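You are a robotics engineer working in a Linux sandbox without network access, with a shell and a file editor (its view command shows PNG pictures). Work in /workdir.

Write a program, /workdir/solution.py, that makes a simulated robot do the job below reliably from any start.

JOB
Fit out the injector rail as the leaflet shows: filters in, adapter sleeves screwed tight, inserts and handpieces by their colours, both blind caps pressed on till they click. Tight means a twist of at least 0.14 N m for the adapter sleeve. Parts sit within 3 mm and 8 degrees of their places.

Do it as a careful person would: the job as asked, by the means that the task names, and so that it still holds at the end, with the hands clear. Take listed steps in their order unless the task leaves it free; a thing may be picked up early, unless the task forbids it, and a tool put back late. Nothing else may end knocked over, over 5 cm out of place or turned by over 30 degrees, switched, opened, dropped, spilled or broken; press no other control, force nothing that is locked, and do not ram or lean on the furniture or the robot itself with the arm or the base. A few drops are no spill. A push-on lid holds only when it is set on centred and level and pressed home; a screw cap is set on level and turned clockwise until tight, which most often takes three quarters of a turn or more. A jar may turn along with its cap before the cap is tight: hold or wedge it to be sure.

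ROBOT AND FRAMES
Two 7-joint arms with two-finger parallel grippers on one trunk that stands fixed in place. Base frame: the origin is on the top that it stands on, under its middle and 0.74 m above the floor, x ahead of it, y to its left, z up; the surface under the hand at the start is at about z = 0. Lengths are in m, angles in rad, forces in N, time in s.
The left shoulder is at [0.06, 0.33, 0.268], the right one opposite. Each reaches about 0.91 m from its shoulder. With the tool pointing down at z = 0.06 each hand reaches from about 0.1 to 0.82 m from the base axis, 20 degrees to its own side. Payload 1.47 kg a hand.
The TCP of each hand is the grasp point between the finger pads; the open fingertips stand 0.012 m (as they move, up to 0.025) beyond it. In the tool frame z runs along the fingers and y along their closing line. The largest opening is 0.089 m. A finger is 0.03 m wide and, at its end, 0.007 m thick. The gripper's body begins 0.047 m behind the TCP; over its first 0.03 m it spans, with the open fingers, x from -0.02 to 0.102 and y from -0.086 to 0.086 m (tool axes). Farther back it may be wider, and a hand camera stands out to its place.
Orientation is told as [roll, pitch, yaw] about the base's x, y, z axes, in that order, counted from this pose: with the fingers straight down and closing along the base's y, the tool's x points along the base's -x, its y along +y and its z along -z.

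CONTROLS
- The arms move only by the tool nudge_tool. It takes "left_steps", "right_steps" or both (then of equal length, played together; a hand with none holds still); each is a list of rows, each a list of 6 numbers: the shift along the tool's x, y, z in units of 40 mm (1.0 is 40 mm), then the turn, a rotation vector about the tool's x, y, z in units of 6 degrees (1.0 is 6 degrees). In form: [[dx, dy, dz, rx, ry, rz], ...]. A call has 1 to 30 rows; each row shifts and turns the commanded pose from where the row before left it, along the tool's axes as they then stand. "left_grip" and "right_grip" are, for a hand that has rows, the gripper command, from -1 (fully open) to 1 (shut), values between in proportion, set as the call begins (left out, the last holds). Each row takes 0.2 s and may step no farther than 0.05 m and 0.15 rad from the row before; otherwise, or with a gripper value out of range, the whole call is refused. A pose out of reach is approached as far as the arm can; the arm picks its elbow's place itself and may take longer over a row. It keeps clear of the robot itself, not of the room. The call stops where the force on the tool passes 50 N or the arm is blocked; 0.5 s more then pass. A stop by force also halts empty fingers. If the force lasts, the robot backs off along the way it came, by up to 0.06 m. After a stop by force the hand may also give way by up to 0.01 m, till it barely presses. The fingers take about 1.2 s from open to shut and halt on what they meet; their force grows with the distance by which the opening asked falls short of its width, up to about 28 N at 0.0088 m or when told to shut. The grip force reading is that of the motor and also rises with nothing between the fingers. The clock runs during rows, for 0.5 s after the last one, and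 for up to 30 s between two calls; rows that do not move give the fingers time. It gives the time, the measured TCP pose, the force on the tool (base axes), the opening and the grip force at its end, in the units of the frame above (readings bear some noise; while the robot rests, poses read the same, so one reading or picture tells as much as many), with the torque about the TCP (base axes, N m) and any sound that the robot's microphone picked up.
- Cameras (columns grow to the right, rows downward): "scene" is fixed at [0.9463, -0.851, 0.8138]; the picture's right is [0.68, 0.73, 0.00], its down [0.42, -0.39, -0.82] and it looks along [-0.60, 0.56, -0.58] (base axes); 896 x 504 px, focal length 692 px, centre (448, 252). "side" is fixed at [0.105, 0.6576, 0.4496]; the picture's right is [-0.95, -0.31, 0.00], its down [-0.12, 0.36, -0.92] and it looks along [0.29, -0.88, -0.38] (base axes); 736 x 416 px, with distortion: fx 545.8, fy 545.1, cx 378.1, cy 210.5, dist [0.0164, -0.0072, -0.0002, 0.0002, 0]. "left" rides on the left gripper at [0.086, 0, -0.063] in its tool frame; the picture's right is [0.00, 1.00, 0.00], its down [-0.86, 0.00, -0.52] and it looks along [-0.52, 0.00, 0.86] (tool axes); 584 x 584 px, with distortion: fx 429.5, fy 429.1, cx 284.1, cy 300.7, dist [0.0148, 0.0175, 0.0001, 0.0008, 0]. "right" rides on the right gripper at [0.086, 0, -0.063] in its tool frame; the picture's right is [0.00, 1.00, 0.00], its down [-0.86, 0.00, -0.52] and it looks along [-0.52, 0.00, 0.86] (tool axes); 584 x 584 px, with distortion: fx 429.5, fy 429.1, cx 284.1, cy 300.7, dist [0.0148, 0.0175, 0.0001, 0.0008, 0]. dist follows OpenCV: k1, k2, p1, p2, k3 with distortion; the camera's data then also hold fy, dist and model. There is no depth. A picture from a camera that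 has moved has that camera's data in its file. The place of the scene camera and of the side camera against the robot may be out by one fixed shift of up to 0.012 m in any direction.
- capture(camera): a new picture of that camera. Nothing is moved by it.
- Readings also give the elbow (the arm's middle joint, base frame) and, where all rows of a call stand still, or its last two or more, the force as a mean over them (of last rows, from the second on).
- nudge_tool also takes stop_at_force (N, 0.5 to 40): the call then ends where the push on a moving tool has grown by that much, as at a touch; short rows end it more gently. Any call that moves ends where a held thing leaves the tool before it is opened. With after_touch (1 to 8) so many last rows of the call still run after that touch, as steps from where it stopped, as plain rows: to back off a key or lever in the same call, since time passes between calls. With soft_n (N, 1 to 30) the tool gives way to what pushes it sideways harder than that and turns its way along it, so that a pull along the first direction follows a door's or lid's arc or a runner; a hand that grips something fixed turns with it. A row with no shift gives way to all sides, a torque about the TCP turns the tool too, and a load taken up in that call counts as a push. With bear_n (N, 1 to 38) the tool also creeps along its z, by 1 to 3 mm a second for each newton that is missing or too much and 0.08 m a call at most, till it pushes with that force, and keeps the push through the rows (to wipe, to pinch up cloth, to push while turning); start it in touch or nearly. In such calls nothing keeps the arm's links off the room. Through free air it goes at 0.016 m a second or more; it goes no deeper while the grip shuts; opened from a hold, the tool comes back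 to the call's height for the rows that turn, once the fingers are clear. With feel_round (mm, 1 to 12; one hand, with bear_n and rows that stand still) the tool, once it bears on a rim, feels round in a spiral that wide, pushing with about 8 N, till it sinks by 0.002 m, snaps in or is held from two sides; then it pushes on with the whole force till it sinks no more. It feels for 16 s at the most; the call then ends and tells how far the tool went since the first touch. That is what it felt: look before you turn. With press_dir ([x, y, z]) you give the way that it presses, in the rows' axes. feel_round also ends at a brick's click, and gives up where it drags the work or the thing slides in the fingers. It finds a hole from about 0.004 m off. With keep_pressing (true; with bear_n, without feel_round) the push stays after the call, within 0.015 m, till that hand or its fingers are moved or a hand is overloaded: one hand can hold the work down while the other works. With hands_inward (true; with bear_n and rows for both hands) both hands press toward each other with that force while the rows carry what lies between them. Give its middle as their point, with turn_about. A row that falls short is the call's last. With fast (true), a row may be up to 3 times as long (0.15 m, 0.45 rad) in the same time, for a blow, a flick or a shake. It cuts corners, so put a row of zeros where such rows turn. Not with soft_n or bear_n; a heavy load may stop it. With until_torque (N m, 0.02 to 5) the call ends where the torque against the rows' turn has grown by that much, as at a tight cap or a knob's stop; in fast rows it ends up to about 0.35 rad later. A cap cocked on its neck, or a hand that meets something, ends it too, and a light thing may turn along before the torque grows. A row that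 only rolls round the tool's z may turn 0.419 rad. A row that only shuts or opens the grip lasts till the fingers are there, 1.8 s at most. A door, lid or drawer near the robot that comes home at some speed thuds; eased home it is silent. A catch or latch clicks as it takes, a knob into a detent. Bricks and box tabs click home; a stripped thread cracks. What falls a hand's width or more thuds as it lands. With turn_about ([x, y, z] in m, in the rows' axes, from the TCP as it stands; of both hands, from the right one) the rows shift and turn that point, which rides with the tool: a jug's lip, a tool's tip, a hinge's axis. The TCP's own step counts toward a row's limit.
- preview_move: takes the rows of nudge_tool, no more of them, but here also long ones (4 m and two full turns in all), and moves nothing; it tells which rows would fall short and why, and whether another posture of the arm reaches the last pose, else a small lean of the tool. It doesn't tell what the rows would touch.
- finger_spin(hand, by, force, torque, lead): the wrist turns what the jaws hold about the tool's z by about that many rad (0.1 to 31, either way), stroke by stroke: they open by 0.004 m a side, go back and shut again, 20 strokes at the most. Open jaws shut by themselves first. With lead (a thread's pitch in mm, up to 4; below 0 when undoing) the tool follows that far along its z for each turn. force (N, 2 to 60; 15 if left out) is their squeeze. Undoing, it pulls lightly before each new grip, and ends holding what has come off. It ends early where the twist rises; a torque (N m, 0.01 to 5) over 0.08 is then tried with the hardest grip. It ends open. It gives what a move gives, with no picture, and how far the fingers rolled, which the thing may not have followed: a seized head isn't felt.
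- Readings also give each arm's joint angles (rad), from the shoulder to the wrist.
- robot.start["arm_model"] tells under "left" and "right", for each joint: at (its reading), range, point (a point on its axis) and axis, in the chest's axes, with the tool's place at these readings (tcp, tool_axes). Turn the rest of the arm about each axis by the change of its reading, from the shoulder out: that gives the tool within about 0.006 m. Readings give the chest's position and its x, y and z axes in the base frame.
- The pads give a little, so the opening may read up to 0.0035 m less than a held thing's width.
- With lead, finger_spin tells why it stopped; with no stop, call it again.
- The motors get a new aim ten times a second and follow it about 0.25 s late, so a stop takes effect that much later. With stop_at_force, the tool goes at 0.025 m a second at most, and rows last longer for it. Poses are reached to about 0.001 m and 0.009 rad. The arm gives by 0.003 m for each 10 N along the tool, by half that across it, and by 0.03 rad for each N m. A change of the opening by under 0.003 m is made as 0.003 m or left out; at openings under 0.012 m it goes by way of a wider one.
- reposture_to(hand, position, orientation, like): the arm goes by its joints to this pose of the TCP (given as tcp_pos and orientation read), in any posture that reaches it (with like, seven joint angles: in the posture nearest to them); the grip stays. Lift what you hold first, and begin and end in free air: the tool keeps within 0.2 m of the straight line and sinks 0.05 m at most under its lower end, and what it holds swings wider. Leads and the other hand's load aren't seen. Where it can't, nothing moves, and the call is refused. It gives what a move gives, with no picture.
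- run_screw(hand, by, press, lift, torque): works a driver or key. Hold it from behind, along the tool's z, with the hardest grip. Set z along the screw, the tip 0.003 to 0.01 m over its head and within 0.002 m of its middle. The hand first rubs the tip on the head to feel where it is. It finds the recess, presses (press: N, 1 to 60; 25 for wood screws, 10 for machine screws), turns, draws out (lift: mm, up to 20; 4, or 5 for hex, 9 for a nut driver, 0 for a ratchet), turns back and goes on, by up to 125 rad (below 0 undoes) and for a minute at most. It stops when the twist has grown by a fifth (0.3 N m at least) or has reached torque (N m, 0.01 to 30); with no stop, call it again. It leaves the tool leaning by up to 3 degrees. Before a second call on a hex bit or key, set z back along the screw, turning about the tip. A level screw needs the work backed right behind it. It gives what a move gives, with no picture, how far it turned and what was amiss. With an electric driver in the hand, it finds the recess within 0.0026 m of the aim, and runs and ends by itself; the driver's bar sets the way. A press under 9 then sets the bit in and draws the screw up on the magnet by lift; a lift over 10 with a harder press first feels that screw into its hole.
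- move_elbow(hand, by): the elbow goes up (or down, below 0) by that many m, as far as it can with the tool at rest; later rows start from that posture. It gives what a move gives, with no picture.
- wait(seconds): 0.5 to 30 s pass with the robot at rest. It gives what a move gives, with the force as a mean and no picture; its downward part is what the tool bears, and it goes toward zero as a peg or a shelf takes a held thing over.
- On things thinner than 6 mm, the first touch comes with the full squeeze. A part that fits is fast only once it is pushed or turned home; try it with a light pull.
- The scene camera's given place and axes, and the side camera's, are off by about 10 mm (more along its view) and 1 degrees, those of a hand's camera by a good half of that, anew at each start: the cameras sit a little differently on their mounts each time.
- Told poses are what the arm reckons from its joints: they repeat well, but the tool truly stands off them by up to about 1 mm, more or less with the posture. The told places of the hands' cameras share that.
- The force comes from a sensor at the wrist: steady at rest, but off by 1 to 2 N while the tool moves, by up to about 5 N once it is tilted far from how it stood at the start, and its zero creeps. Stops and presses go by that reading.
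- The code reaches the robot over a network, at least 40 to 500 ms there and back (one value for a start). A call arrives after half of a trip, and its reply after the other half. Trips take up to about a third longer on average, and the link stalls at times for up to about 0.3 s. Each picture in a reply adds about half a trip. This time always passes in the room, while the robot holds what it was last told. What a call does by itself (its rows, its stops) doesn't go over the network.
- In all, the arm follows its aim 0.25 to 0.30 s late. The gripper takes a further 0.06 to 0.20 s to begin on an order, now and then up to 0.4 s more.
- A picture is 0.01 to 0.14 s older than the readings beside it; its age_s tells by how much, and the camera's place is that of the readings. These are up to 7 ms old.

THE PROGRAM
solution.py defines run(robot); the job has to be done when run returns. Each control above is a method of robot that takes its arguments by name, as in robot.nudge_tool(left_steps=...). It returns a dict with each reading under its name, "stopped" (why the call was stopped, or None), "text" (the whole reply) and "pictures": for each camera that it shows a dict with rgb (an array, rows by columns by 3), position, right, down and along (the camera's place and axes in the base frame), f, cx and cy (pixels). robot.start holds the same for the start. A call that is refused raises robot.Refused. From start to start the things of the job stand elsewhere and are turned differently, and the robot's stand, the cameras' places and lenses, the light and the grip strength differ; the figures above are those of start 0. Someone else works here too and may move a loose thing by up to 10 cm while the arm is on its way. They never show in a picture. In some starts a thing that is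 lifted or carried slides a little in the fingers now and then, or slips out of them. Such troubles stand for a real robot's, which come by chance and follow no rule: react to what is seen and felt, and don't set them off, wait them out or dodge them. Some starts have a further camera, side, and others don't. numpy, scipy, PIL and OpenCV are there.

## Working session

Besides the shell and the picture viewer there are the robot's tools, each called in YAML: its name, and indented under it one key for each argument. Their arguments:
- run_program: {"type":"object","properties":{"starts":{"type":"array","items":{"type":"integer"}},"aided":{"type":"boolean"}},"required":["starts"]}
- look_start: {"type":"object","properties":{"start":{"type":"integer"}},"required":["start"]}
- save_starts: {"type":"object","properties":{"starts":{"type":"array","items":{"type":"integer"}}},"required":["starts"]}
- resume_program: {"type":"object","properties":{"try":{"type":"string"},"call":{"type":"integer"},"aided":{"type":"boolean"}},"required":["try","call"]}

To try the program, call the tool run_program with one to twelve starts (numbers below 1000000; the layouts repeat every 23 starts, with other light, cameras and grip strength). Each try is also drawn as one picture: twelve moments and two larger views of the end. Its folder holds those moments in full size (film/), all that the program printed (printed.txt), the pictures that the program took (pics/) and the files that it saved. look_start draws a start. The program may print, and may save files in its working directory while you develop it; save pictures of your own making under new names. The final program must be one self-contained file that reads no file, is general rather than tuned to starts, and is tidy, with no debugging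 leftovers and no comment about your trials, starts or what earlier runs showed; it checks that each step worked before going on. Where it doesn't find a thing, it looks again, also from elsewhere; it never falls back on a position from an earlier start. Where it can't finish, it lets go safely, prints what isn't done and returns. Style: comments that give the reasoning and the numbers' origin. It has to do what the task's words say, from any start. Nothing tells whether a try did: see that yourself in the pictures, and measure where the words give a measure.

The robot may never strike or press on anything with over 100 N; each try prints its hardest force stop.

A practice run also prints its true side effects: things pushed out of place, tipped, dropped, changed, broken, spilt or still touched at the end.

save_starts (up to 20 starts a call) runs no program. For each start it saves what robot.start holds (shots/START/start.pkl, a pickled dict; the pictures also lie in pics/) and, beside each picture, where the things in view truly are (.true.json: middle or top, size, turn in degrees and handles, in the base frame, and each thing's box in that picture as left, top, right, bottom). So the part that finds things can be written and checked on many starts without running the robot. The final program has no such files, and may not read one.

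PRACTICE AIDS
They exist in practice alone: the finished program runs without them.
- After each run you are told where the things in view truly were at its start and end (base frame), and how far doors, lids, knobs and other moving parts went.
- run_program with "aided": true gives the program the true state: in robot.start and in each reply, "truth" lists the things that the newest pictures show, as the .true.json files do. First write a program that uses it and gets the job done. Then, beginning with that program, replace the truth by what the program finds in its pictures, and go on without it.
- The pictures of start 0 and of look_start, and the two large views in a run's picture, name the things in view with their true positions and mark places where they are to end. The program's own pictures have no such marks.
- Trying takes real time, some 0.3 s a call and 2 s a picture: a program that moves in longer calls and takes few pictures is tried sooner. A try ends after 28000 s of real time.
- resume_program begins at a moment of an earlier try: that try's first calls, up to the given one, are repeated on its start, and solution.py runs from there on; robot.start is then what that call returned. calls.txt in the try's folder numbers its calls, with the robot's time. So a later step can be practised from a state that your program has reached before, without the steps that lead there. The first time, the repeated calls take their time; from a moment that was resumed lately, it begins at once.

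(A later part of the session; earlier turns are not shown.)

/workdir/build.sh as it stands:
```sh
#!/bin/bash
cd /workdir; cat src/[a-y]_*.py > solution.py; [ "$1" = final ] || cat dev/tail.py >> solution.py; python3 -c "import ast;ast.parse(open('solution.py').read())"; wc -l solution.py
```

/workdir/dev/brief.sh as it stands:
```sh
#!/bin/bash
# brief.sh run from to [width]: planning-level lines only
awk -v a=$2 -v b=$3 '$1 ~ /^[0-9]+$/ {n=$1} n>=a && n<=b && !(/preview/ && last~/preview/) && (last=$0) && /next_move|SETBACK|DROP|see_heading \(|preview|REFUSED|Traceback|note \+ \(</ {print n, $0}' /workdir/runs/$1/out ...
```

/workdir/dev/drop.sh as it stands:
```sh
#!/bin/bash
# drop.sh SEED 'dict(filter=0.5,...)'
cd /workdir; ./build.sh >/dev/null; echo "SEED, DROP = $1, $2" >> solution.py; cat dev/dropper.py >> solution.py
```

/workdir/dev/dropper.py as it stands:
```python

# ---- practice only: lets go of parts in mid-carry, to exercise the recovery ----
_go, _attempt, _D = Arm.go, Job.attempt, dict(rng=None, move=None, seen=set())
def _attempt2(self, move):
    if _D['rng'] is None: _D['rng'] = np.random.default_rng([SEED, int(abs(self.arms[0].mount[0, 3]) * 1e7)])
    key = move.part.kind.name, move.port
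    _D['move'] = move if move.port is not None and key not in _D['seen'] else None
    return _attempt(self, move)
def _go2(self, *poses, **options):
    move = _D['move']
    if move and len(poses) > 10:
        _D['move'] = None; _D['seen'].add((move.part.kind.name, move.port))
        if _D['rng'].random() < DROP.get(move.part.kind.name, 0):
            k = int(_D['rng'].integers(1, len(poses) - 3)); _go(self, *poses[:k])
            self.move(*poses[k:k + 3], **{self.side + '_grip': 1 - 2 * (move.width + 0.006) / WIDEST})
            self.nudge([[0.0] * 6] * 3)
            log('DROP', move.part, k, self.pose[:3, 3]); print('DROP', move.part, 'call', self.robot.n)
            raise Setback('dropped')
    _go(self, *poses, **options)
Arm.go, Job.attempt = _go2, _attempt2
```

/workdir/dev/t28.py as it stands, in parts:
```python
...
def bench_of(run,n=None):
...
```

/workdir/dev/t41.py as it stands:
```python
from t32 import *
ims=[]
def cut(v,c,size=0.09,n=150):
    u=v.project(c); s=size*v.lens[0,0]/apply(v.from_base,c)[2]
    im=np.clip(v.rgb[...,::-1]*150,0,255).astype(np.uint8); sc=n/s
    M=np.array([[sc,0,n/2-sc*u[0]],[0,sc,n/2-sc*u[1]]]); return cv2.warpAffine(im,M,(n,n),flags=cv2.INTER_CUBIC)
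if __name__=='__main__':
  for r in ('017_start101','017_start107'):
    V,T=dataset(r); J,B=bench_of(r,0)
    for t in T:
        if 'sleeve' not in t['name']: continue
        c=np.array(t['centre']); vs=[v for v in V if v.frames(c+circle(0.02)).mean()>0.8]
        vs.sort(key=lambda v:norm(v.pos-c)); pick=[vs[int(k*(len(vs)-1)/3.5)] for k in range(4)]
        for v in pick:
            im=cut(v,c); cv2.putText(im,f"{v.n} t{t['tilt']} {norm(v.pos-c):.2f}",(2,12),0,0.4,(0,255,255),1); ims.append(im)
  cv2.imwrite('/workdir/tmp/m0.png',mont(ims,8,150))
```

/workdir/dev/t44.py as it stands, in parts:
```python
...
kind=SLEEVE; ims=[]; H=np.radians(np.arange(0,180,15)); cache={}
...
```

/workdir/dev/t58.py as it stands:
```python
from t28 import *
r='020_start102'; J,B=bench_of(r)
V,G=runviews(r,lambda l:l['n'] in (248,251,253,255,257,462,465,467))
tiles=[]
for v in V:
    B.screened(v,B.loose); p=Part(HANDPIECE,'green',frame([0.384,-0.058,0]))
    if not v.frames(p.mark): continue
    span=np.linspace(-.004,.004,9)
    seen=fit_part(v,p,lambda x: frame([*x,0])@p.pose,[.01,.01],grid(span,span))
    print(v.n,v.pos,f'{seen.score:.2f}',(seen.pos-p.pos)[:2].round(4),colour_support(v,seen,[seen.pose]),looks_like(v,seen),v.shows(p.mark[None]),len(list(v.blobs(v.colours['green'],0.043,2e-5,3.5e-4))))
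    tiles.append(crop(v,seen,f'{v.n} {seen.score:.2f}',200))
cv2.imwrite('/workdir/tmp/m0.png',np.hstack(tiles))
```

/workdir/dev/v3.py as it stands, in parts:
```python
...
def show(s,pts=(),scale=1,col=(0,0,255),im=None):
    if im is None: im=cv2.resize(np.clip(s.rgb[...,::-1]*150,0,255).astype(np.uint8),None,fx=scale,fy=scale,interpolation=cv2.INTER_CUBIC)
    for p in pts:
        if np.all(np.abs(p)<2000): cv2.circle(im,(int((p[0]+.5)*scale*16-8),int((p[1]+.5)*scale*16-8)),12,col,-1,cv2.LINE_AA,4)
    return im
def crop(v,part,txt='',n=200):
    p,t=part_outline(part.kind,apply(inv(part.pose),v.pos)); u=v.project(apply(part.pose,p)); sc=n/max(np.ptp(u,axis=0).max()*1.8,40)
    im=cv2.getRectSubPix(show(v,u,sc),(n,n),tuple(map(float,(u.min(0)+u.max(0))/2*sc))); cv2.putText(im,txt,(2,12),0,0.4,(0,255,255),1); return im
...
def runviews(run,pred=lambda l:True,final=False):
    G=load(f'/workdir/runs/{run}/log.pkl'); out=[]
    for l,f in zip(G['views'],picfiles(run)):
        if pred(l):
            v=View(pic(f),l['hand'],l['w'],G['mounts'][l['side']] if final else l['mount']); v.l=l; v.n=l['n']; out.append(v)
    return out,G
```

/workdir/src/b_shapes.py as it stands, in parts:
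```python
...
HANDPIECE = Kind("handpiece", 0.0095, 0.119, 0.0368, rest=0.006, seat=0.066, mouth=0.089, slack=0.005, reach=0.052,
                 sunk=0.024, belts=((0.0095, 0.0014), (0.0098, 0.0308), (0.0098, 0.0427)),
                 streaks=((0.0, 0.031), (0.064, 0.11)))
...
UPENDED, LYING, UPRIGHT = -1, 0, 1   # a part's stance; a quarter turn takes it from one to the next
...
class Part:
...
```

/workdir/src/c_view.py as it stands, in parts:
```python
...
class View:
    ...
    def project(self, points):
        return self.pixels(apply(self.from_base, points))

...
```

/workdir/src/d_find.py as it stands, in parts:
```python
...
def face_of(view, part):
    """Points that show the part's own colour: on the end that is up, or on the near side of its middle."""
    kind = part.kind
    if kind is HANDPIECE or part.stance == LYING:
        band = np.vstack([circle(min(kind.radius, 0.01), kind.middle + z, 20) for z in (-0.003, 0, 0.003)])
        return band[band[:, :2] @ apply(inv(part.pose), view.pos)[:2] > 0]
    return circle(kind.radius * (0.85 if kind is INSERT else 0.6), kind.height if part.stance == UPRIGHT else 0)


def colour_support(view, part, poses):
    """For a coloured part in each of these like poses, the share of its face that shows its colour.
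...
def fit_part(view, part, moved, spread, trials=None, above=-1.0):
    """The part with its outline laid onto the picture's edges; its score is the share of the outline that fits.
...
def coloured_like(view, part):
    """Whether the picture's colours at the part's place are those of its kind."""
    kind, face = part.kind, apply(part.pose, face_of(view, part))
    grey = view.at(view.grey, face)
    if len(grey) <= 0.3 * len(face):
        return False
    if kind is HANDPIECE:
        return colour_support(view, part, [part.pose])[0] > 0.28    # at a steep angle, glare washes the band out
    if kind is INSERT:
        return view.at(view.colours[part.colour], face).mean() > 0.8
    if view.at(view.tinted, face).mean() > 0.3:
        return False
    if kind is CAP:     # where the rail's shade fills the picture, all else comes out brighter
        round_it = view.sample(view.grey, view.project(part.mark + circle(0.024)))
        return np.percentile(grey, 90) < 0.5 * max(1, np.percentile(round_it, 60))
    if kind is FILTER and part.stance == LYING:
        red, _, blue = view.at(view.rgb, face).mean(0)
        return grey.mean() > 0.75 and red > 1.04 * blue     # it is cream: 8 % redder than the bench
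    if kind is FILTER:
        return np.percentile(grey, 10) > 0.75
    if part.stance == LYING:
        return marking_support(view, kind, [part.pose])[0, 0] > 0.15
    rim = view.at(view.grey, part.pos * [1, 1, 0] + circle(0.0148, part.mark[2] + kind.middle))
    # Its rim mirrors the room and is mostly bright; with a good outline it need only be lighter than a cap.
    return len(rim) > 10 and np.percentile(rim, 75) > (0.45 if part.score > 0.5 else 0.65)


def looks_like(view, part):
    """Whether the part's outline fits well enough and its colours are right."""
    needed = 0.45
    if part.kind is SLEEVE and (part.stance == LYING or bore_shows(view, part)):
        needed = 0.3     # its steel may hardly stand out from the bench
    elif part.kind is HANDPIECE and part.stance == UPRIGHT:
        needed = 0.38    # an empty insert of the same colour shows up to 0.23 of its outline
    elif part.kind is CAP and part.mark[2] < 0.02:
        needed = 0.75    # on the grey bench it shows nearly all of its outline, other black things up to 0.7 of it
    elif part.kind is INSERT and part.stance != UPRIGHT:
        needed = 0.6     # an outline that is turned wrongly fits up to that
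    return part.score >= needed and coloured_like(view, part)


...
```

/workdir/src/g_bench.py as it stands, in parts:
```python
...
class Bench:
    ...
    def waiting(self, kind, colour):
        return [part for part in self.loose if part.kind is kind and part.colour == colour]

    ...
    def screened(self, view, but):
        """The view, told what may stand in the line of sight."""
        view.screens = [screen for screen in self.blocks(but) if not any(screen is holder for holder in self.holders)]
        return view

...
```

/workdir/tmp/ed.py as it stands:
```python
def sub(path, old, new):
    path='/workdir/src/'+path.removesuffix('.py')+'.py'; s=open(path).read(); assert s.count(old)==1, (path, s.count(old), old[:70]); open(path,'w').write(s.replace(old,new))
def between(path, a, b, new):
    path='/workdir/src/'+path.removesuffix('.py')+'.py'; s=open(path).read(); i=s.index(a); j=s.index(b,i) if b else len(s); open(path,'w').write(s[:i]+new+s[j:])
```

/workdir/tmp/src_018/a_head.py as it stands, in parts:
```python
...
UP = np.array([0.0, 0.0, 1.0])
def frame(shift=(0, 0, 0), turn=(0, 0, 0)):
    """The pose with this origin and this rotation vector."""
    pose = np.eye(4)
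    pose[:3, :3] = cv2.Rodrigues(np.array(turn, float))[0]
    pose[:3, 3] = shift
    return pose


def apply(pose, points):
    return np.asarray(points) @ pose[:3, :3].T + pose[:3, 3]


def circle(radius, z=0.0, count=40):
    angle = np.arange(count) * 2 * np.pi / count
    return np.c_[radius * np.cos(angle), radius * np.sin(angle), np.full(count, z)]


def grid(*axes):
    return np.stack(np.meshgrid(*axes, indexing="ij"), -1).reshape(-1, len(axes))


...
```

```bash
cd /workdir/dev; cat > t65.py <<'E'
from t28 import *
tiles=[]
for r,n,pos in (('022_start109',592,[0.3844,-0.1403,0]),('022_start109',639,[0.3844,-0.1403,0]),('020_start102',248,[0.384,-0.058,0]),('020_start102',462,[0.384,-0.058,0])):
    V,G=runviews(r,lambda l:n<=l['n']<n+5); v=V[0]; p=Part(HANDPIECE,'green',frame(pos))
    for within in (0.008,0.014):
        step = max(0.001, 1.5 * norm(p.mark - v.pos) / v.lens[0, 0]); span = np.linspace(-within, within, 1 + 2 * int(np.ceil(within / step)))
        s=fit_part(v,p,lambda x: frame([*x,0])@p.pose,[.01,.01],grid(span,span),-1)
        print(r,v.n,within,round(s.score,2),(s.pos-p.pos)[:2].round(4),colour_support(v,s,[s.pose]),looks_like(v,s))
    im=crop(v,s,str(v.n),300); tiles.append(im)
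    u=v.project(p.mark); m=cv2.getRectSubPix(np.uint8(v.colours['green'])*255,(60,60),tuple(map(float,u))); raw=cv2.getRectSubPix(show(v),(60,60),tuple(map(float,u)))
    tiles[-1]=np.vstack([im,cv2.resize(raw,(300,300),interpolation=cv2.INTER_CUBIC),cv2.resize(np.dstack([m]*3),(300,300))])
cv2.imwrite('/workdir/tmp/m0.png',np.hstack(tiles))
E
python3 t65.py
```

```text
022_start109 592 0.008 0.56 [ 0.0009 -0.0008] [0.4] True
022_start109 592 0.014 0.56 [ 0.0009 -0.0008] [0.4] True
022_start109 640 0.008 0.58 [ 0.0011 -0.0011] [0.4333] True
022_start109 640 0.014 0.58 [ 0.0011 -0.0011] [0.4333] True
020_start102 248 0.008 0.44 [0.0007 0.0001] [0.4333] True
020_start102 248 0.014 0.44 [0.0007 0.0001] [0.4333] True
020_start102 462 0.008 0.49 [ 0.0001 -0.0002] [0.4333] True
020_start102 462 0.014 0.49 [ 0.0001 -0.0002] [0.4333] True
```

View /workdir/tmp/m0.png

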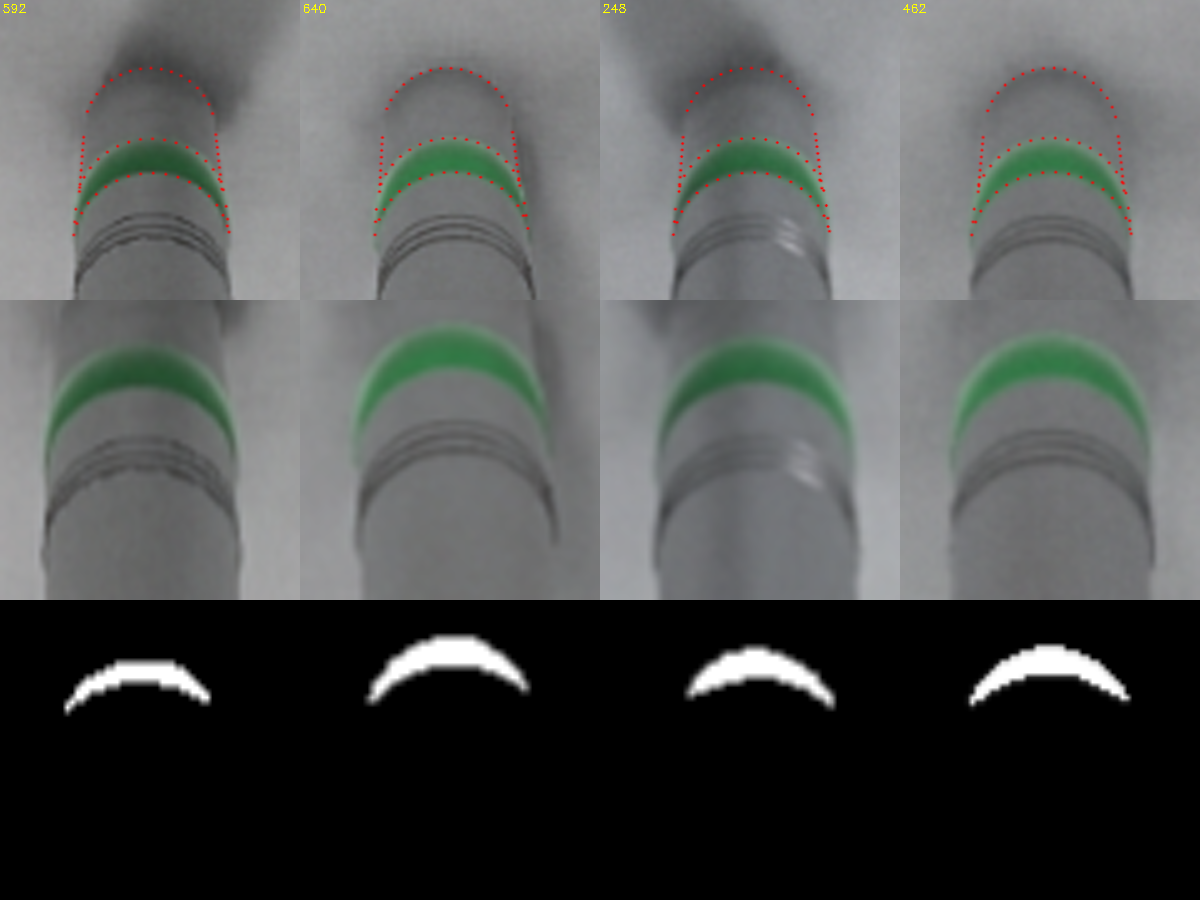

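```bash
cd /workdir/dev; cat > t66.py <<'E'
from t28 import *
J,B=bench_of('022_start109',16); print([(str(p),p.pos.round(3)) for p in B.loose])
V,G=runviews('022_start109',lambda l:l['n']==592); v=V[0]; print(v.pos)
for scr in (0,1):
  if scr: B.screened(v,B.waiting(HANDPIECE,'green'))
  for h in (0,20,40,43):
    p=Part(HANDPIECE,'green',frame([0.3844,-0.1403,0],UP*np.radians(h))); within=0.014
    step = max(0.001, 1.5 * norm(p.mark - v.pos) / v.lens[0, 0]); span = np.linspace(-within, within, 1 + 2 * int(np.ceil(within / step)))
    s=fit_part(v,p,lambda x: frame([*x,0])@p.pose,[.01,.01],grid(span,span),-1)
    print(scr,h,round(s.score,2),(s.pos-p.pos)[:2].round(4),colour_support(v,s,[s.pose]),looks_like(v,s))
E
python3 t66.py
```

```text
[('green handpiece', array([ 0.384, -0.337,  0.006])), ('yellow handpiece', array([ 0.384, -0.441,  0.006]))]
[ 0.2996 -0.1579  0.2416]
0 0 0.56 [ 0.0009 -0.0008] [0.4] True
0 20 0.55 [ 0.0009 -0.0008] [0.3333] True
0 40 0.55 [ 0.001  -0.0008] [0.2667] False
0 43 0.54 [ 0.0009 -0.0008] [0.4] True
1 0 0.56 [ 0.0009 -0.0008] [0.4] True
1 20 0.55 [ 0.0009 -0.0008] [0.3333] True
1 40 0.55 [ 0.001  -0.0008] [0.2667] False
1 43 0.54 [ 0.0009 -0.0008] [0.4] True
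```

```bash
cd /workdir/tmp; python3 - <<'E'
from ed import *
sub('d_find','''        band = np.vstack([circle(min(kind.radius, 0.01), kind.middle + z, 20) for z in (-0.003, 0, 0.003)])
        return band[band[:, :2] @ apply(inv(part.pose), view.pos)[:2] > 0]
''','''        eye = apply(inv(part.pose), view.pos)[:2]
        near = circle(1.0)[:, :2] @ eye >= 0.6 * norm(eye)
        return np.vstack([circle(min(kind.radius, 0.01), kind.middle + z)[near] for z in (-0.003, 0, 0.003)])
''')
sub('d_find',"> 0.28    # at a steep","> 0.35    # at a steep")
E
cd ../dev; python3 t66.py | tail -4; python3 t58.py; python3 t59.py; (python3 t43.py filter cap > ../tmp/a.txt & python3 t43.py insert sleeve > ../tmp/b.txt; wait); cat ../tmp/a.txt ../tmp/b.txt | cut -c1-260
```

```text
1 0 0.56 [ 0.0009 -0.0008] [0.6389] True
1 20 0.55 [ 0.0009 -0.0008] [0.6364] True
1 40 0.55 [ 0.001  -0.0008] [0.5] True
1 43 0.54 [ 0.0009 -0.0008] [0.5833] True
248 [0.3308 0.008  0.2369] 0.44 [0.0007 0.0001] [0.7222] True [ True] 2
253 [ 0.3853 -0.06    0.4201] 0.76 [ 0.0004 -0.0002] [0.] False [ True] 2
255 [ 0.3859 -0.1409  0.4199] 0.49 [-0.0003  0.0035] [0.] False [ True] 1
257 [0.386  0.1197 0.4193] 0.65 [0.0003 0.0014] [0.6061] True [ True] 2
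462 [ 0.4602 -0.0916  0.2373] 0.49 [ 0.0001 -0.0002] [0.6944] True [ True] 2
467 [ 0.3842 -0.0582  0.4195] 0.54 [ 0.0007 -0.0002] [0.] False [ True] 2
020_start102 T [(1.0, 0.89, 32, 3), (1.0, 0.91, 25, 3), (1.0, 0.93, 21, 2), (1.0, 0.95, 20, 2), (1.0, 0.95, 25, 1), (1.0, 0.98, 32, 3)]
   F 21 [(0.94, 0.23, 42, 3), (0.83, 0.2, 32, 6), (0.83, 0.14, 38, 7), (0.72, 0.39, 17, 5), (0.69, 0.48, 19, 5), (0.67, 0.59, 13, 4)]
019_start104 T [(1.0, 0.76, 25, 1), (1.0, 0.77, 39, 1), (1.0, 0.82, 41, 1), (1.0, 0.84, 59, 1), (1.0, 0.91, 26, 0), (1.0, 0.95, 23, 1)]
   F 24 [(1.0, 0.93, 23, 2), (1.0, 0.14, 46, 1), (1.0, 0.1, 49, 1), (0.97, 0.05, 45, 3), (0.94, 0.2, 58, 7), (0.89, 0.14, 39, 9)]
019_start103 T [(1.0, 0.95, 33, 0)]
   F 2 [(-0.22, 0.48, 20, 4), (-0.22, 0.36, 27, 5)]
018_start114 T [(1.0, 0.9, 34, 1), (1.0, 0.94, 56, 1), (1.0, 0.95, 31, 1)]
   F 3 [(0.58, 0.09, 33, 5), (0.28, 0.07, 31, 5), (-0.17, 0.52, 23, 5)]
filter [0.447, 0.016, 0.006] 90 L87/1/0.6 L84/3/0.8 MISS220s L91/4/0.8
filter [0.33, 0.166, 0.006] 90 L102/2/0.6 L104/3/0.6 L102/2/0.7
filter [0.298, 0.004, 0.006] 90 MISS207s L72/7/0.5 L151/1/0.6 L151/2/0.7 MISS220s MISS248s
filter [0.419, -0.177, 0.006] 90 L158/2/0.6 L152/0/0.5 L156/2/0.5
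FP 0  0.7s
filter [0.45, -0.052, 0.006] 90 L83/2/0.7 L87/1/0.8 MISS223s L84/0/0.6 L87/1/0.7
filter [0.43, 0.068, 0.006] 90 L130/2/0.8 L133/0/0.5 L133/2/0.5
filter [0.35, 0.039, 0.006] 90 MISS207 L136/1/0.6 L130/1/0.6 MISS223 L129/1/0.6 L128/1/0.6
filter [0.267, 0.082, 0.006] 90 MISS207 MISS210 L88/1/0.5 L86/1/0.8 L96/2/0.6
FP 1 229:L[ 0.32 -0.18]0.79 0.7s
cap [0.35, -0.262, 0.01] 180 U0/8/1.0 U0/9/1.0+U0/9/1.0 U0/8/1.0
cap [0.425, -0.06, 0.014] 90 L36/2/1.0+L38/2/1.0+L39/2/1.0+L41/1/1.0 L36/2/0.9+L37/2/0.8 MISS248
FP 0  6.2s
cap [0.349, -0.022, 0.01] 180 I-0/2/1.0 I-0/1/1.0 L126/3/0.8+L135/3/0.9+L143/3/0.8+I-0/0/1.0 I-0/1/1.0 I-0/1/1.0 I-0/1/1.0 I-0/0/1.0 I-0/0/1.0 I-0/1/1.0
cap [0.427, -0.281, 0.01] 180 MISS213s MISS215s L86/3/0.8+I-0/4/0.8
FP 0  7.0s
insert [0.233, -0.409, 0.015] 75 L-20/1/0.8+L-20/1/0.8 L-16/2/0.8+L76/4/0.6+L80/4/0.6+L-22/1/0.8+L-20/1/0.9 MISS215
insert [0.245, -0.361, 0.013] 0 U0/1/0.9 U0/1/1.0 L60/11/0.6+U0/0/0.9
insert [0.202, -0.433, 0.015] 75 MISS213
insert [0.235, -0.445, 0.013] 0 MISS213
FP 0  7.7s
insert [0.335, -0.138, 0.015] 75 L48/0/0.6+L48/0/0.6+L141/2/0.6 L35/1/0.9+L50/1/1.0+L51/1/0.9+L-50/5/0.6 L47/1/0.9+L48/1/1.0+L49/1/0.9+L55/2/0.7 L47/1/1.0+L48/1/1.0+L49/1/1.0+L61/0/0.6+L140/4/0.7 L47/1/1.0+L48/1/1.0+L48/1/1.0
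insert [0.296, -0.37, 0.015] 75 L78/1/1.0+L80/1/1.0+L81/0/1.0+L95/1/0.6+L-57/6/0.8 L80/1/0.8+L81/1/0.8+L-18/2/0.6 L-6/5/0.6+L80/0/1.0+L81/0/1.0+L82/1/1.0+L82/1/1.0+U0/10/0.5
insert [0.263, -0.442, 0.015] 75 L58/2/0.6+L59/2/0.6+L-115/2/0.7+L-26/3/0.6 L-124/3/0.7+L-119/2/1.0+L-117/2/0.9+L-12/1/0.6
insert [0.208, -0.381, 0.016] 89 L98/1/1.0+L99/1/1.0+L104/1/0.8 L94/1/0.8+L95/1/0.8+L95/1/0.8 L98/1/0.7+L100/1/0.8
FP 0  9.6s
sleeve [0.443, 0.057, 0.015] 90 L87/1/0.7 L-93/2/0.8 L-94/6/0.3
sleeve [0.307, 0.035, 0.015] 90 L83/2/0.6 L-90/3/0.5 L-96/2/0.7 L-95/7/0.4
sleeve [0.375, -0.223, 0.015] 90 L-96/6/0.6 L-94/4/0.6 L-99/6/0.5 MISS217
sleeve [0.415, 0.015, 0.015] 90 L-79/9/0.6 L-78/1/0.7 L102/1/0.7 L-78/2/0.7 L-78/1/0.7
FP 4 205:L[ 0.35 -0.22]0.46 220:L[0.43 0.01]0.35 220:L[0.4  0.03]0.33 248:L[0.44 0.03]0.36 1.4s
sleeve [0.207, 0.142, 0.016] 90 L-115/1/0.6 L-117/6/0.6 L-113/6/0.6 L-123/12/0.3 MISS284
sleeve [0.435, -0.093, 0.022] 180 I-0/0/0.7 I-0/1/0.6 I-0/1/0.6 I-0/1/0.5
sleeve [0.241, 0.07, 0.022] 0 U0/1/0.5 U0/0/0.6 U0/2/0.5 U0/0/0.7 U0/2/0.7
sleeve [0.312, -0.183, 0.015] 90 L148/5/0.5 L146/4/0.5 L150/1/0.5 L150/4/0.4
FP 2 210:L[0.27 0.08]0.31 229:L[ 0.45 -0.06]0.31 1.4s
```

```bash
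cd /workdir/tmp; python3 - <<'E'
from ed import *
sub('d_find','''    if kind is HANDPIECE:
        return colour_support(view, part, [part.pose])[0] > 0.35    # at a steep angle, glare washes the band out
''','''    if kind is HANDPIECE:   # from a steep angle only half of the band shows, but on the rail an empty insert gives 0.7
        return colour_support(view, part, [part.pose])[0] > (0.8 if part.pos[2] > 0.05 else 0.35)
''')
sub('d_find','''    elif part.kind is HANDPIECE and part.stance == UPRIGHT:
        needed = 0.38    # an empty insert of the same colour shows up to 0.23 of its outline
''','''    elif part.kind is HANDPIECE and part.stance == UPRIGHT and part.pos[2] < 0.002:
        needed = 0.38    # and so may a handpiece's foot
''')
E
cd ..; dev/drop.sh 11 'dict(filter=0.15,sleeve=0.25,cap=0.25,insert=0.3,handpiece=0.5)'
```

```text
(no output)
```

run_program:
  starts: [108,109,137]

```text
start 108: the program ran to its end; ended at 2386 s after 974 calls; force stops 0; side effects: none; picture: runs/023_start108/film.png
truly, at the start (base frame, m): ceramic filter middle [0.395, 0.201, 0.016], turned -90.0 degrees; red insert middle [0.301, -0.4, 0.013], turned -104.0 degrees; red-banded handpiece middle [0.382, -0.389, 0.063], turned -180.0 degrees; ceramic filter middle [0.395, 0.157, 0.016], turned -90.0 degrees; blue insert middle [0.187, -0.403, 0.013], turned -63.0 degrees; blue-banded handpiece middle [0.382, -0.493, 0.066], turned 180.0 degrees; ceramic filter middle [0.395, 0.113, 0.016], turned -90.0 degrees; green insert middle [0.229, -0.327, 0.013], turned -70.0 degrees; green-banded handpiece middle [0.385, -0.337, 0.066], turned -180.0 degrees; ceramic filter middle [0.395, 0.069, 0.016], turned -90.0 degrees; yellow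 insert middle [0.321, -0.339, 0.013], turned -94.0 degrees; yellow-banded handpiece middle [0.382, -0.441, 0.06], turned -180.0 degrees; adapter sleeve middle [0.363, -0.005, 0.022], turned -84.0 degrees; adapter sleeve middle [0.227, 0.051, 0.022], turned -97.0 degrees; adapter sleeve middle [0.305, 0.106, 0.022], turned -115.0 degrees; adapter sleeve middle [0.29, 0.199, 0.022], turned -62.0 degrees
truly, at the end (base frame, m): ceramic filter middle [0.266, -0.17, 0.046], turned -90.0 degrees; red insert middle [0.265, -0.05, 0.076], turned -138.0 degrees; red-banded handpiece middle [0.262, -0.05, 0.122], turned 178.0 degrees; ceramic filter middle [0.265, -0.11, 0.046], turned -90.0 degrees; blue insert middle [0.265, -0.11, 0.076], turned -175.0 degrees; blue-banded handpiece middle [0.262, -0.111, 0.125], turned 180.0 degrees; ceramic filter middle [0.265, -0.229, 0.046], turned 43.0 degrees; green insert middle [0.265, -0.17, 0.076], turned -8.0 degrees; green-banded handpiece middle [0.265, -0.17, 0.125], turned 163.0 degrees; ceramic filter middle [0.266, -0.05, 0.046], turned -90.0 degrees; yellow insert middle [0.264, -0.23, 0.076], turned -134.0 degrees; yellow-banded handpiece middle [0.262, -0.23, 0.119], turned 180.0 degrees; adapter sleeve middle [0.265, -0.11, 0.056], turned -76.0 degrees; adapter sleeve middle [0.265, -0.17, 0.056], turned -95.0 degrees; adapter sleeve middle [0.265, -0.05, 0.056], turned -108.0 degrees; adapter sleeve middle [0.265, -0.23, 0.056], turned -80.0 degrees
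DROP filter call 62
filter: it slipped out of the fingers
DROP cap call 321
cap: it slipped out of the fingers
cap: it does not lie as it seemed to from afar
cap: the right arm can't get there: it found no way there; nothing moved
cap: things have been moved
cap: the left arm did not get through: stopped in row 1 (left hand): the held thing left the tool; the commanded pose is now the measured one
cap: the right arm did not get through: stopped in row 1 (right hand): the held thing left the tool; the commanded pose is now the measured one
cap: the fingers did not close on it
cap: it is not where it was
cap: it is not where it was
DROP blue insert call 656
blue insert: it slipped out of the fingers
DROP red handpiece call 803
red handpiece: it slipped out of the fingers
DROP green handpiece call 888
green handpiece: it slipped out of the fingers

start 109: the program ran to its end; ended at 2090 s after 817 calls; force stops 0; side effects: none; picture: runs/023_start109/film.png
truly, at the start (base frame, m): ceramic filter middle [0.395, 0.201, 0.016], turned -90.0 degrees; red insert middle [0.193, -0.327, 0.013], turned -60.0 degrees; red-banded handpiece middle [0.382, -0.389, 0.063], turned -180.0 degrees; ceramic filter middle [0.395, 0.157, 0.016], turned -90.0 degrees; blue insert middle [0.193, -0.405, 0.013], turned -94.0 degrees; blue-banded handpiece middle [0.382, -0.493, 0.066], turned 180.0 degrees; ceramic filter middle [0.394, 0.114, 0.016], turned -92.0 degrees; green insert middle [0.301, -0.435, 0.013], turned -115.0 degrees; green-banded handpiece middle [0.385, -0.337, 0.066], turned -180.0 degrees; ceramic filter middle [0.395, 0.069, 0.016], turned -100.0 degrees; yellow insert middle [0.129, -0.474, 0.013], turned -96.0 degrees; yellow-banded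 handpiece middle [0.382, -0.441, 0.06], turned -180.0 degrees; adapter sleeve middle [0.147, 0.075, 0.022], turned -56.0 degrees; adapter sleeve middle [0.167, 0.148, 0.022], turned -60.0 degrees; adapter sleeve middle [0.244, 0.117, 0.022], turned -65.0 degrees; adapter sleeve middle [0.314, 0.2, 0.022], turned -64.0 degrees
truly, at the end (base frame, m): ceramic filter middle [0.266, -0.17, 0.046], turned -90.0 degrees; red insert middle [0.265, -0.05, 0.076], turned -40.0 degrees; red-banded handpiece middle [0.261, -0.051, 0.122], turned 177.0 degrees; ceramic filter middle [0.265, -0.231, 0.046], turned -91.0 degrees; blue insert middle [0.436, -0.289, 0.013], turned 47.0 degrees; blue-banded handpiece middle [0.382, -0.493, 0.066], turned 180.0 degrees; ceramic filter middle [0.266, -0.05, 0.046], turned -92.0 degrees; green insert middle [0.265, -0.17, 0.076], turned -154.0 degrees; green-banded handpiece middle [0.264, -0.171, 0.125], turned 180.0 degrees; ceramic filter middle [0.264, -0.11, 0.046], turned -99.0 degrees; yellow insert middle [0.265, -0.23, 0.076], turned -99.0 degrees; yellow-banded handpiece middle [0.261, -0.231, 0.119], turned -180.0 degrees; adapter sleeve middle [0.265, -0.11, 0.056], turned -50.0 degrees; adapter sleeve middle [0.265, -0.17, 0.056], turned -58.0 degrees; adapter sleeve middle [0.265, -0.23, 0.056], turned -172.0 degrees; adapter sleeve middle [0.265, -0.05, 0.056], turned -57.0 degrees
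DROP filter call 98
filter: it slipped out of the fingers
filter: it is not where it was
sleeve: it is not where it was
DROP sleeve call 337
sleeve: it slipped out of the fingers
DROP cap call 428
cap: it slipped out of the fingers
cap: it does not lie as it seemed to from afar
DROP blue insert call 568
blue insert: it slipped out of the fingers
blue insert: it is not where it was
yellow insert: things have been moved
DROP red handpiece call 719
red handpiece: it slipped out of the fingers
Not done: the blue insert on port 3
Not done: the blue handpiece on port 3

start 137: the program ran to its end; ended at 4296 s after 1688 calls; force stops 2, the hardest at 165 N; side effects: wr adapter2 on the floor; air filter leaflet was pushed out of place; picture: runs/023_start137/film.png
truly, at the start (base frame, m): ceramic filter middle [0.563, 0.287, 0.016], turned -135.0 degrees; red insert middle [0.126, -0.045, 0.013], turned -153.0 degrees; red-banded handpiece middle [0.136, -0.121, 0.063], turned 135.0 degrees; ceramic filter middle [0.532, 0.256, 0.016], turned -135.0 degrees; blue insert middle [0.039, 0.08, 0.013], turned -145.0 degrees; blue-banded handpiece middle [0.063, -0.194, 0.066], turned 135.0 degrees; ceramic filter middle [0.501, 0.225, 0.016], turned -135.0 degrees; green insert middle [0.062, -0.117, 0.013], turned -143.0 degrees; green-banded handpiece middle [0.175, -0.086, 0.066], turned 135.0 degrees; ceramic filter middle [0.47, 0.194, 0.016], turned -135.0 degrees; yellow insert middle [-0.088, 0.01, 0.013], turned -142.0 degrees; yellow-banded handpiece middle [0.1, -0.158, 0.06], turned 135.0 degrees; adapter sleeve middle [0.349, 0.39, 0.022], turned -119.0 degrees; adapter sleeve middle [0.421, 0.403, 0.022], turned -108.0 degrees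; adapter sleeve middle [0.301, 0.321, 0.022], turned -150.0 degrees; adapter sleeve middle [0.406, 0.304, 0.022], turned -134.0 degrees
truly, at the end (base frame, m): ceramic filter middle [0.209, 0.116, 0.046], turned -135.0 degrees; red insert middle [0.293, 0.202, 0.076], turned -160.0 degrees; red-banded handpiece middle [0.291, 0.204, 0.122], turned 135.0 degrees; ceramic filter middle [0.515, 0.236, 0.018], turned 4.0 degrees; blue insert middle [0.251, 0.159, 0.076], turned -172.0 degrees; blue-banded handpiece middle [0.248, 0.162, 0.125], turned 135.0 degrees; ceramic filter middle [0.251, 0.159, 0.046], turned -135.0 degrees; green insert middle [0.209, 0.117, 0.076], turned -103.0 degrees; green-banded handpiece middle [0.208, 0.118, 0.125], turned 131.0 degrees; ceramic filter middle [0.294, 0.201, 0.046], turned -135.0 degrees; yellow insert middle [-0.088, 0.01, 0.013], turned -142.0 degrees; yellow-banded handpiece middle [0.1, -0.158, 0.06], turned 135.0 degrees; adapter sleeve middle [0.251, 0.159, 0.056], turned -112.0 degrees; adapter sleeve middle [0.293, 0.201, 0.056], turned -106.0 degrees; adapter sleeve middle [-0.057, 0.517, -0.724], turned 72.0 degrees; adapter sleeve middle [0.209, 0.117, 0.056], turned 74.0 degrees
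DROP filter call 114
filter: it slipped out of the fingers
filter: it is not where it was
filter: it is not where it was
filter: it is not where it was
filter: it is not where it was
filter: it is not where it was
filter: the left arm can't reach all of the way
filter: it is not where it was
filter: it is not where it was
filter: the right arm can't reach all of the way
filter: the right arm can't reach all of the way
filter: the right arm can't reach all of the way
filter: it is not where it was
filter: the right arm can't reach all of the way
filter: it is not where it was
filter: the right arm did not get through: stopped in row 4 (right hand): the force on the tool passed its limit at 76 N (the readings are from after the stop); the commanded pose is now the measured one
filter: it is not where it was
filter: it is not where it was
filter: it is not where it was
filter: it is not where it was
filter: the right arm can't reach all of the way
filter: it is not where it was
filter: it is not where it was
filter: it is not where it was
filter: it is not where it was
filter: it is not where it was
filter: it is not where it was
filter: it is not where it was
filter: it is not where it was
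filter: it is not where it was
filter: it is not where it was
filter: it is not where it was
filter: it is not where it was
filter: it is not where it was
filter: it is not where it was
filter: it is not where it was
filter: it is not where it was
DROP sleeve call 928
sleeve: it slipped out of the fingers
DROP sleeve call 1013
sleeve: it slipped out of the fingers
DROP cap call 1123
cap: it slipped out of the fingers
cap: it does not lie as it seemed to from afar
DROP cap call 1217
cap: it slipped out of the fingers
cap: it does not lie as it seemed to from afar
cap: it is not where it was
cap: it is not where it was
cap: the right arm can't get there: it found no way there; nothing moved
cap: the right arm can't get there: it found no way there; nothing moved
cap: it does not lie as it seemed to from afar
red handpiece: it does not lie as it seemed to from afar
DROP green handpiece call 1636
green handpiece: it slipped out of the fingers
Not done: the filter on port 5
Not done: the sleeve on port 5
Not done: the yellow insert on port 5
Not done: the yellow handpiece on port 5
```

```bash
cd /workdir; grep -n "passed its limit\|blocked" runs/023_start137/out.txt | cut -c1-260; dev/brief.sh 023_start137 105 520 170 | grep -v "SETBACK it is not" | head -70
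```

```text
428:284 566s r take/_go2/go  [ 0.6377 -0.3467  0.2432] w 0.0255 0.0 F [-1.  -0.7  3. ] q7 -1.9 stopped in row 4 (right hand): the force on the tool passed its limit at 76 N (the readings are from after the stop); the commanded pose is now the me 
429:285 568s r transfer/take  [ 0.6379 -0.3455  0.1887] w 0.0255 0.0 F [-0.9 -0.4  0.9] q7 -1.8 stopped in row 4 (right hand): the force on the tool passed its limit at 165 N (the readings are from after the stop); the commanded pose is now the m 
430:     take SETBACK the right arm did not get through: stopped in row 4 (right hand): the force on the tool passed its limit at 76 N (the readings are from after the stop); the commanded pose is now the measured one
431:     transfer SETBACK the right arm did not get through: stopped in row 4 (right hand): the force on the tool passed its limit at 76 N (the readings are from after the stop); the commanded pose is now the measured one
997:680 1637s r search/look_from/bring/reposture  [-0.0161 -0.0722  0.4627] w 0.0889 0.2 F [1.5 0.8 0.9] q7 0.9 stopped (right hand): the arm was blocked (arm near the robot's body); the commanded pose is now the measured one 
114 DROP filter 3 [0.467 0.176 0.141]
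116 transfer SETBACK it slipped out of the fingers
136 note + (<filter [0.876 0.4506] 0.47 ~h151 t0>) - () 2.0s
136 Move(left <filter [0.876 0.4506] 0.47 ~h151 t0> y151p58r-0 -> <filter [0.414 0.123 0.]> y-120p-32r-0 w 0.012) 0.9s
138 note + (<red handpiece [1.045 0.3816] 0.50 h-45 t90>) - () 3.9s
147 note + (<filter [0.876 0.4506] 0.50 ~h153 t0>) - () 1.8s
164 note + (<filter [0.369 -0.2466] 0.51 ~h54 t0> <filter [0.267 -0.1616] 0.54 ~h135 t0>) - () 2.3s
164 Move(right <filter [0.369 -0.2466] 0.51 ~h54 t0> y54p-20r0 -> <filter [0.414 0.1236] ~h-160 t0> y-160p-20r0 w 0.012) 1.5s
171 Move(right <filter [0.267 -0.1616] 0.54 ~h135 t0> y-135p-0r-0 -> <filter [0.414 0.1236] ~h-160 t0> y-70p-0r-0 w 0.024) 1.7s
183 note + (<filter [0.388 -0.2256] 0.53 ~h48 t0>) - () 2.3s
183 Move(right <filter [0.388 -0.2256] 0.53 ~h48 t0> y48p-20r0 -> <filter [0.273 -0.0176] ~h80 t0> y80p-20r0 w 0.012) 1.0s
194 note + (<filter [0.294 -0.1336] 0.71 ~h63 t0> <filter [0.289 -0.1506] 0.49 ~h132 t0> <filter [0.310 -0.1466] 0.62 ~h135 t0> <filter [0.526 -0.3436] 0.65 ~h138 t0> <fi
194 Move(right <filter [0.526 -0.3436] 0.65 ~h138 t0> y-132p20r-0 -> <filter [0.273 -0.0176] ~h80 t0> y170p20r-0 w 0.024) 6.3s
201 Move(left <filter [0.289 -0.1506] 0.49 ~h132 t0> y42p-20r-0 -> <filter [0.484 0.3366] ~h-80 t0> y-170p-20r-0 w 0.024) 5.1s
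206 206 preview left hand would fall short: row 1, 2, 3, 4, 5 (row 1: the arm would meet the other arm; short by 0.158 m and 0.0 rad; another posture of the arm reaches t
211 take SETBACK the left arm can't reach all of the way
211 Move(left <filter [0.289 -0.1506] 0.49 ~h132 t0> y-138p20r0 -> <filter [0.273 -0.0176] ~h80 t0> y170p20r0 w 0.024) 5.1s
218 Move(left <filter [0.328 -0.1656] 0.83 ~h48 t0> y48p-20r-0 -> <filter [0.484 0.3366] ~h-80 t0> y-80p-20r-0 w 0.012) 4.2s
226 Move(right <filter [0.294 -0.1336] 0.71 ~h63 t0> y-117p35r0 -> <filter [0.273 -0.0176] ~h80 t0> y-100p35r0 w 0.012) 2.8s
231 231 preview right hand would fall short: row 1, 2, 3, 4, 5 (row 1: joint 2, 4 at its end (1 is at the shoulder); short by 0.088 m and 0.0 rad; another posture of the 
236 take SETBACK the right arm can't reach all of the way
236 Move(right <filter [0.294 -0.1336] 0.71 ~h63 t0> y-117p35r0 -> <filter [0.046 0.1516] ~h-160 t0> y20p35r0 w 0.012) 2.5s
239 239 preview right hand would fall short: row 1, 2, 3, 4, 5, 23, 24, 25, 26, 27 (row 1: joint 2, 4 at its end (1 is at the shoulder); short by 0.088 m and 0.0 rad; ano
244 take SETBACK the right arm can't reach all of the way
244 Move(right <filter [0.294 -0.1336] 0.71 ~h63 t0> y-117p35r0 -> <filter [0.273 -0.0176] ~h80 t0> y-100p35r0 w 0.012) 2.4s
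247 247 preview right hand would fall short: row 1, 2, 3, 4, 5 (row 1: joint 2, 4 at its end (1 is at the shoulder); short by 0.088 m and 0.0 rad; another posture of the 
252 take SETBACK the right arm can't reach all of the way
252 next_move ( (<filter [0.310 -0.1466] 0.62 ~h135 t0>) right) -> None 1.3s
255 note + (<filter [0.339 -0.1776] 0.85 ~h46 t0> <filter [0.531 -0.3466] 0.45 ~h136 t0>) - () 2.1s
255 Move(right <filter [0.339 -0.1776] 0.85 ~h46 t0> y46p-20r0 -> <filter [0.414 0.1236] ~h-160 t0> y-160p-20r0 w 0.012) 1.3s
266 note + (<filter [0.335 -0.1726] 0.79 ~h47 t0> <filter [0.508 -0.3276] 0.50 ~h145 t0>) - () 1.9s
266 Move(right <filter [0.508 -0.3276] 0.50 ~h145 t0> y145p-20r-0 -> <filter [0.414 0.1236] ~h-120 t0> y-120p-20r-0 w 0.012) 1.3s
268 take SETBACK the right arm can't reach all of the way
268 Move(right <filter [0.508 -0.3276] 0.50 ~h145 t0> y-125p35r-0 -> <filter [0.273 -0.0176] ~h40 t0> y130p35r-0 w 0.024) 1.3s
279 note + (<filter [0.683 -0.3856] 0.56 ~h140 t0>) - () 2.1s
279 Move(right <filter [0.683 -0.3856] 0.56 ~h140 t0> y-40p-35r0 -> <filter [0.414 0.123 0.]> y180p55r-0 w 0.012) 0.5s
285 take SETBACK the right arm did not get through: stopped in row 4 (right hand): the force on the tool passed its limit at 76 N (the readings are from after the stop); 
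285 transfer SETBACK the right arm did not get through: stopped in row 4 (right hand): the force on the tool passed its limit at 76 N (the readings are from after the sto
285 Move(right <filter [0.683 -0.3856] 0.56 ~h140 t0> y50p0r0 -> <filter [0.414 0.1236] ~h-160 t0> y110p0r0 w 0.024) 1.5s
299 note + (<filter [0.294 -0.1446] 0.54 ~h115 t0>) - () 2.6s
301 note + (<filter [0.333 -0.1776] 0.47 ~h57 t0>) - (<filter [0.335 -0.1726] 0.79 ~h47 t0>) 2.7s
305 305 reposture_to search/look_from/bring/reposture REFUSED it found no way there; nothing moved
307 307 reposture_to search/look_from/bring/reposture/reposture REFUSED it found no way there; nothing moved
309 309 reposture_to look_from/bring/reposture/reposture/reposture REFUSED it found no way there; nothing moved
324 note + (<yellow insert [-0.088 0.011 0.] 0.92>) - (<yellow insert [-0.083 0.013 0.] 0.48>) 1.6s
327 327 reposture_to search/look_from/bring/reposture REFUSED it found no way there; nothing moved
329 329 reposture_to search/look_from/bring/reposture/reposture REFUSED it found no way there; nothing moved
331 331 reposture_to look_from/bring/reposture/reposture/reposture REFUSED it found no way there; nothing moved
332 332 reposture_to search/look_from/bring/reposture REFUSED it found no way there; nothing moved
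338 Move(left <filter [0.876 0.4506] 0.50 ~h153 t0> y153p52r-0 -> <filter [0.414 0.123 0.]> y40p-38r0 w 0.012) 1.2s
349 note + (<filter [0.875 0.4506] 0.56 ~h152 t0>) - () 2.0s
355 note + (<filter [0.554 0.1636] 0.63 ~h136 t0>) - () 2.3s
355 Move(left <filter [0.554 0.1636] 0.63 ~h136 t0> y136p35r0 -> <filter [0.414 0.1236] ~h-160 t0> y-160p35r0 w 0.012) 1.4s
362 Move(left <filter [0.875 0.4506] 0.56 ~h152 t0> y152p58r0 -> <filter [0.414 0.123 0.]> y-120p-32r0 w 0.012) 3.1s
370 Move(right <filter [0.531 -0.3466] 0.45 ~h136 t0> y136p-20r-0 -> <filter [0.414 0.1236] ~h-160 t0> y-160p-20r-0 w 0.012) 4.9s
374 take SETBACK the right arm can't reach all of the way
374 Move(right <filter [0.531 -0.3466] 0.45 ~h136 t0> y-134p20r0 -> <filter [0.414 0.1236] ~h-160 t0> y-70p20r0 w 0.024) 6.9s
381 Move(right <filter [0.333 -0.1776] 0.47 ~h57 t0> y57p-20r-0 -> <filter [0.273 -0.0176] ~h80 t0> y80p-20r-0 w 0.012) 5.5s
389 Move(left <filter [0.294 -0.1446] 0.54 ~h115 t0> y25p-0r-0 -> <filter [0.273 -0.0176] ~h80 t0> y-10p-0r-0 w 0.024) 4.6s
398 next_move ( (<filter [0.310 -0.1466] 0.62 ~h135 t0>) left) -> None 1.4s
405 note + (<filter [0.332 -0.1736] 0.47 ~h48 t0>) - () 2.5s
407 note + (<filter [0.296 -0.1426] 0.60 ~h116 t0>) - () 2.5s
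409 409 reposture_to search/look_from/bring/reposture REFUSED it found no way there; nothing moved
411 411 reposture_to search/look_from/bring/reposture/reposture REFUSED it found no way there; nothing moved
413 413 reposture_to look_from/bring/reposture/reposture/reposture REFUSED it found no way there; nothing moved
424 note + (<filter [0.557 0.1666] 0.55 ~h151 t0>) - () 2.3s
424 Move(left <filter [0.557 0.1666] 0.55 ~h151 t0> y151p35r-0 -> <filter [0.414 0.1236] ~h-160 t0> y-160p35r-0 w 0.012) 1.6s
439 note + (<filter [0.875 0.4496] 0.55 ~h149 t0>) - () 2.2s
445 note + (<filter [0.557 0.1666] 0.60 ~h147 t0>) - () 2.3s
454 note + (<filter [0.365 -0.2026] 0.50 ~h53 t0> <filter [0.301 -0.1366] 0.59 ~h156 t0>) - (<filter [0.294 -0.1336] 0.71 ~h63 t0>) 2.7s
```

View /workdir/runs/023_start137/film/03_*

```text
The path /workdir/runs/023_start137/film/03_* does not exist. Please provide a valid path.
```

```bash
cd /workdir/dev; cat > t67.py <<'E'
from t28 import *
r='023_start137'; J,B=bench_of(r,3)
print(inv(B.boards[0][0]).round(3),B.boards[0][1])
ns=(118,120,136,164,194,279)
V,G=runviews(r,lambda l:116<l['n']<290 and 'look_from' in l['who'] or l['n'] in (280,281,282))
print([(v.n,v.pos[:2].round(2).tolist()) for v in V])
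tiles=[]
for v in V:
    if v.n in (119,118,136,164,194,255,279,281):
        im=cv2.resize(show(v),(440,440),interpolation=cv2.INTER_AREA); cv2.putText(im,str(v.n),(2,12),0,0.5,(0,255,255),1); tiles.append(im)
tiles=tiles[:6]
cv2.imwrite('/workdir/tmp/m0.png',np.vstack([np.hstack(tiles[:3]),np.hstack(tiles[3:6])]))
E
python3 t67.py; ls ../runs/023_start137/film
```

```text
[[ 0.631  0.678  0.377  0.509]
 [-0.582  0.735 -0.348 -0.055]
 [-0.513  0.     0.858  0.104]
 [ 0.     0.     0.     1.   ]] [0.05   0.2019 0.16  ]
[(121, [-0.0, 0.12]), (125, [0.12, 0.24]), (127, [0.47, 0.17]), (129, [0.5, 0.23]), (131, [0.32, 0.05]), (134, [0.35, 0.38]), (136, [0.65, 0.4]), (147, [0.65, 0.4]), (149, [0.51, 0.54]), (151, [0.49, 0.24]), (153, [0.35, 0.38]), (155, [0.35, 0.69]), (157, [0.2, 0.53]), (160, [0.32, 0.05]), (162, [0.18, 0.19]), (164, [0.13, -0.13]), (183, [0.27, -0.16]), (194, [0.39, -0.23]), (255, [0.33, -0.17]), (266, [0.34, -0.18]), (279, [0.51, -0.33]), (281, [0.56, -0.28])]
00_0s.png
01_85s.png
02_212s.png
03_429s.png
04_824s.png
05_1133s.png
06_1402s.png
07_1942s.png
08_2680s.png
09_3302s.png
10_3870s.png
11_4296s.png
```

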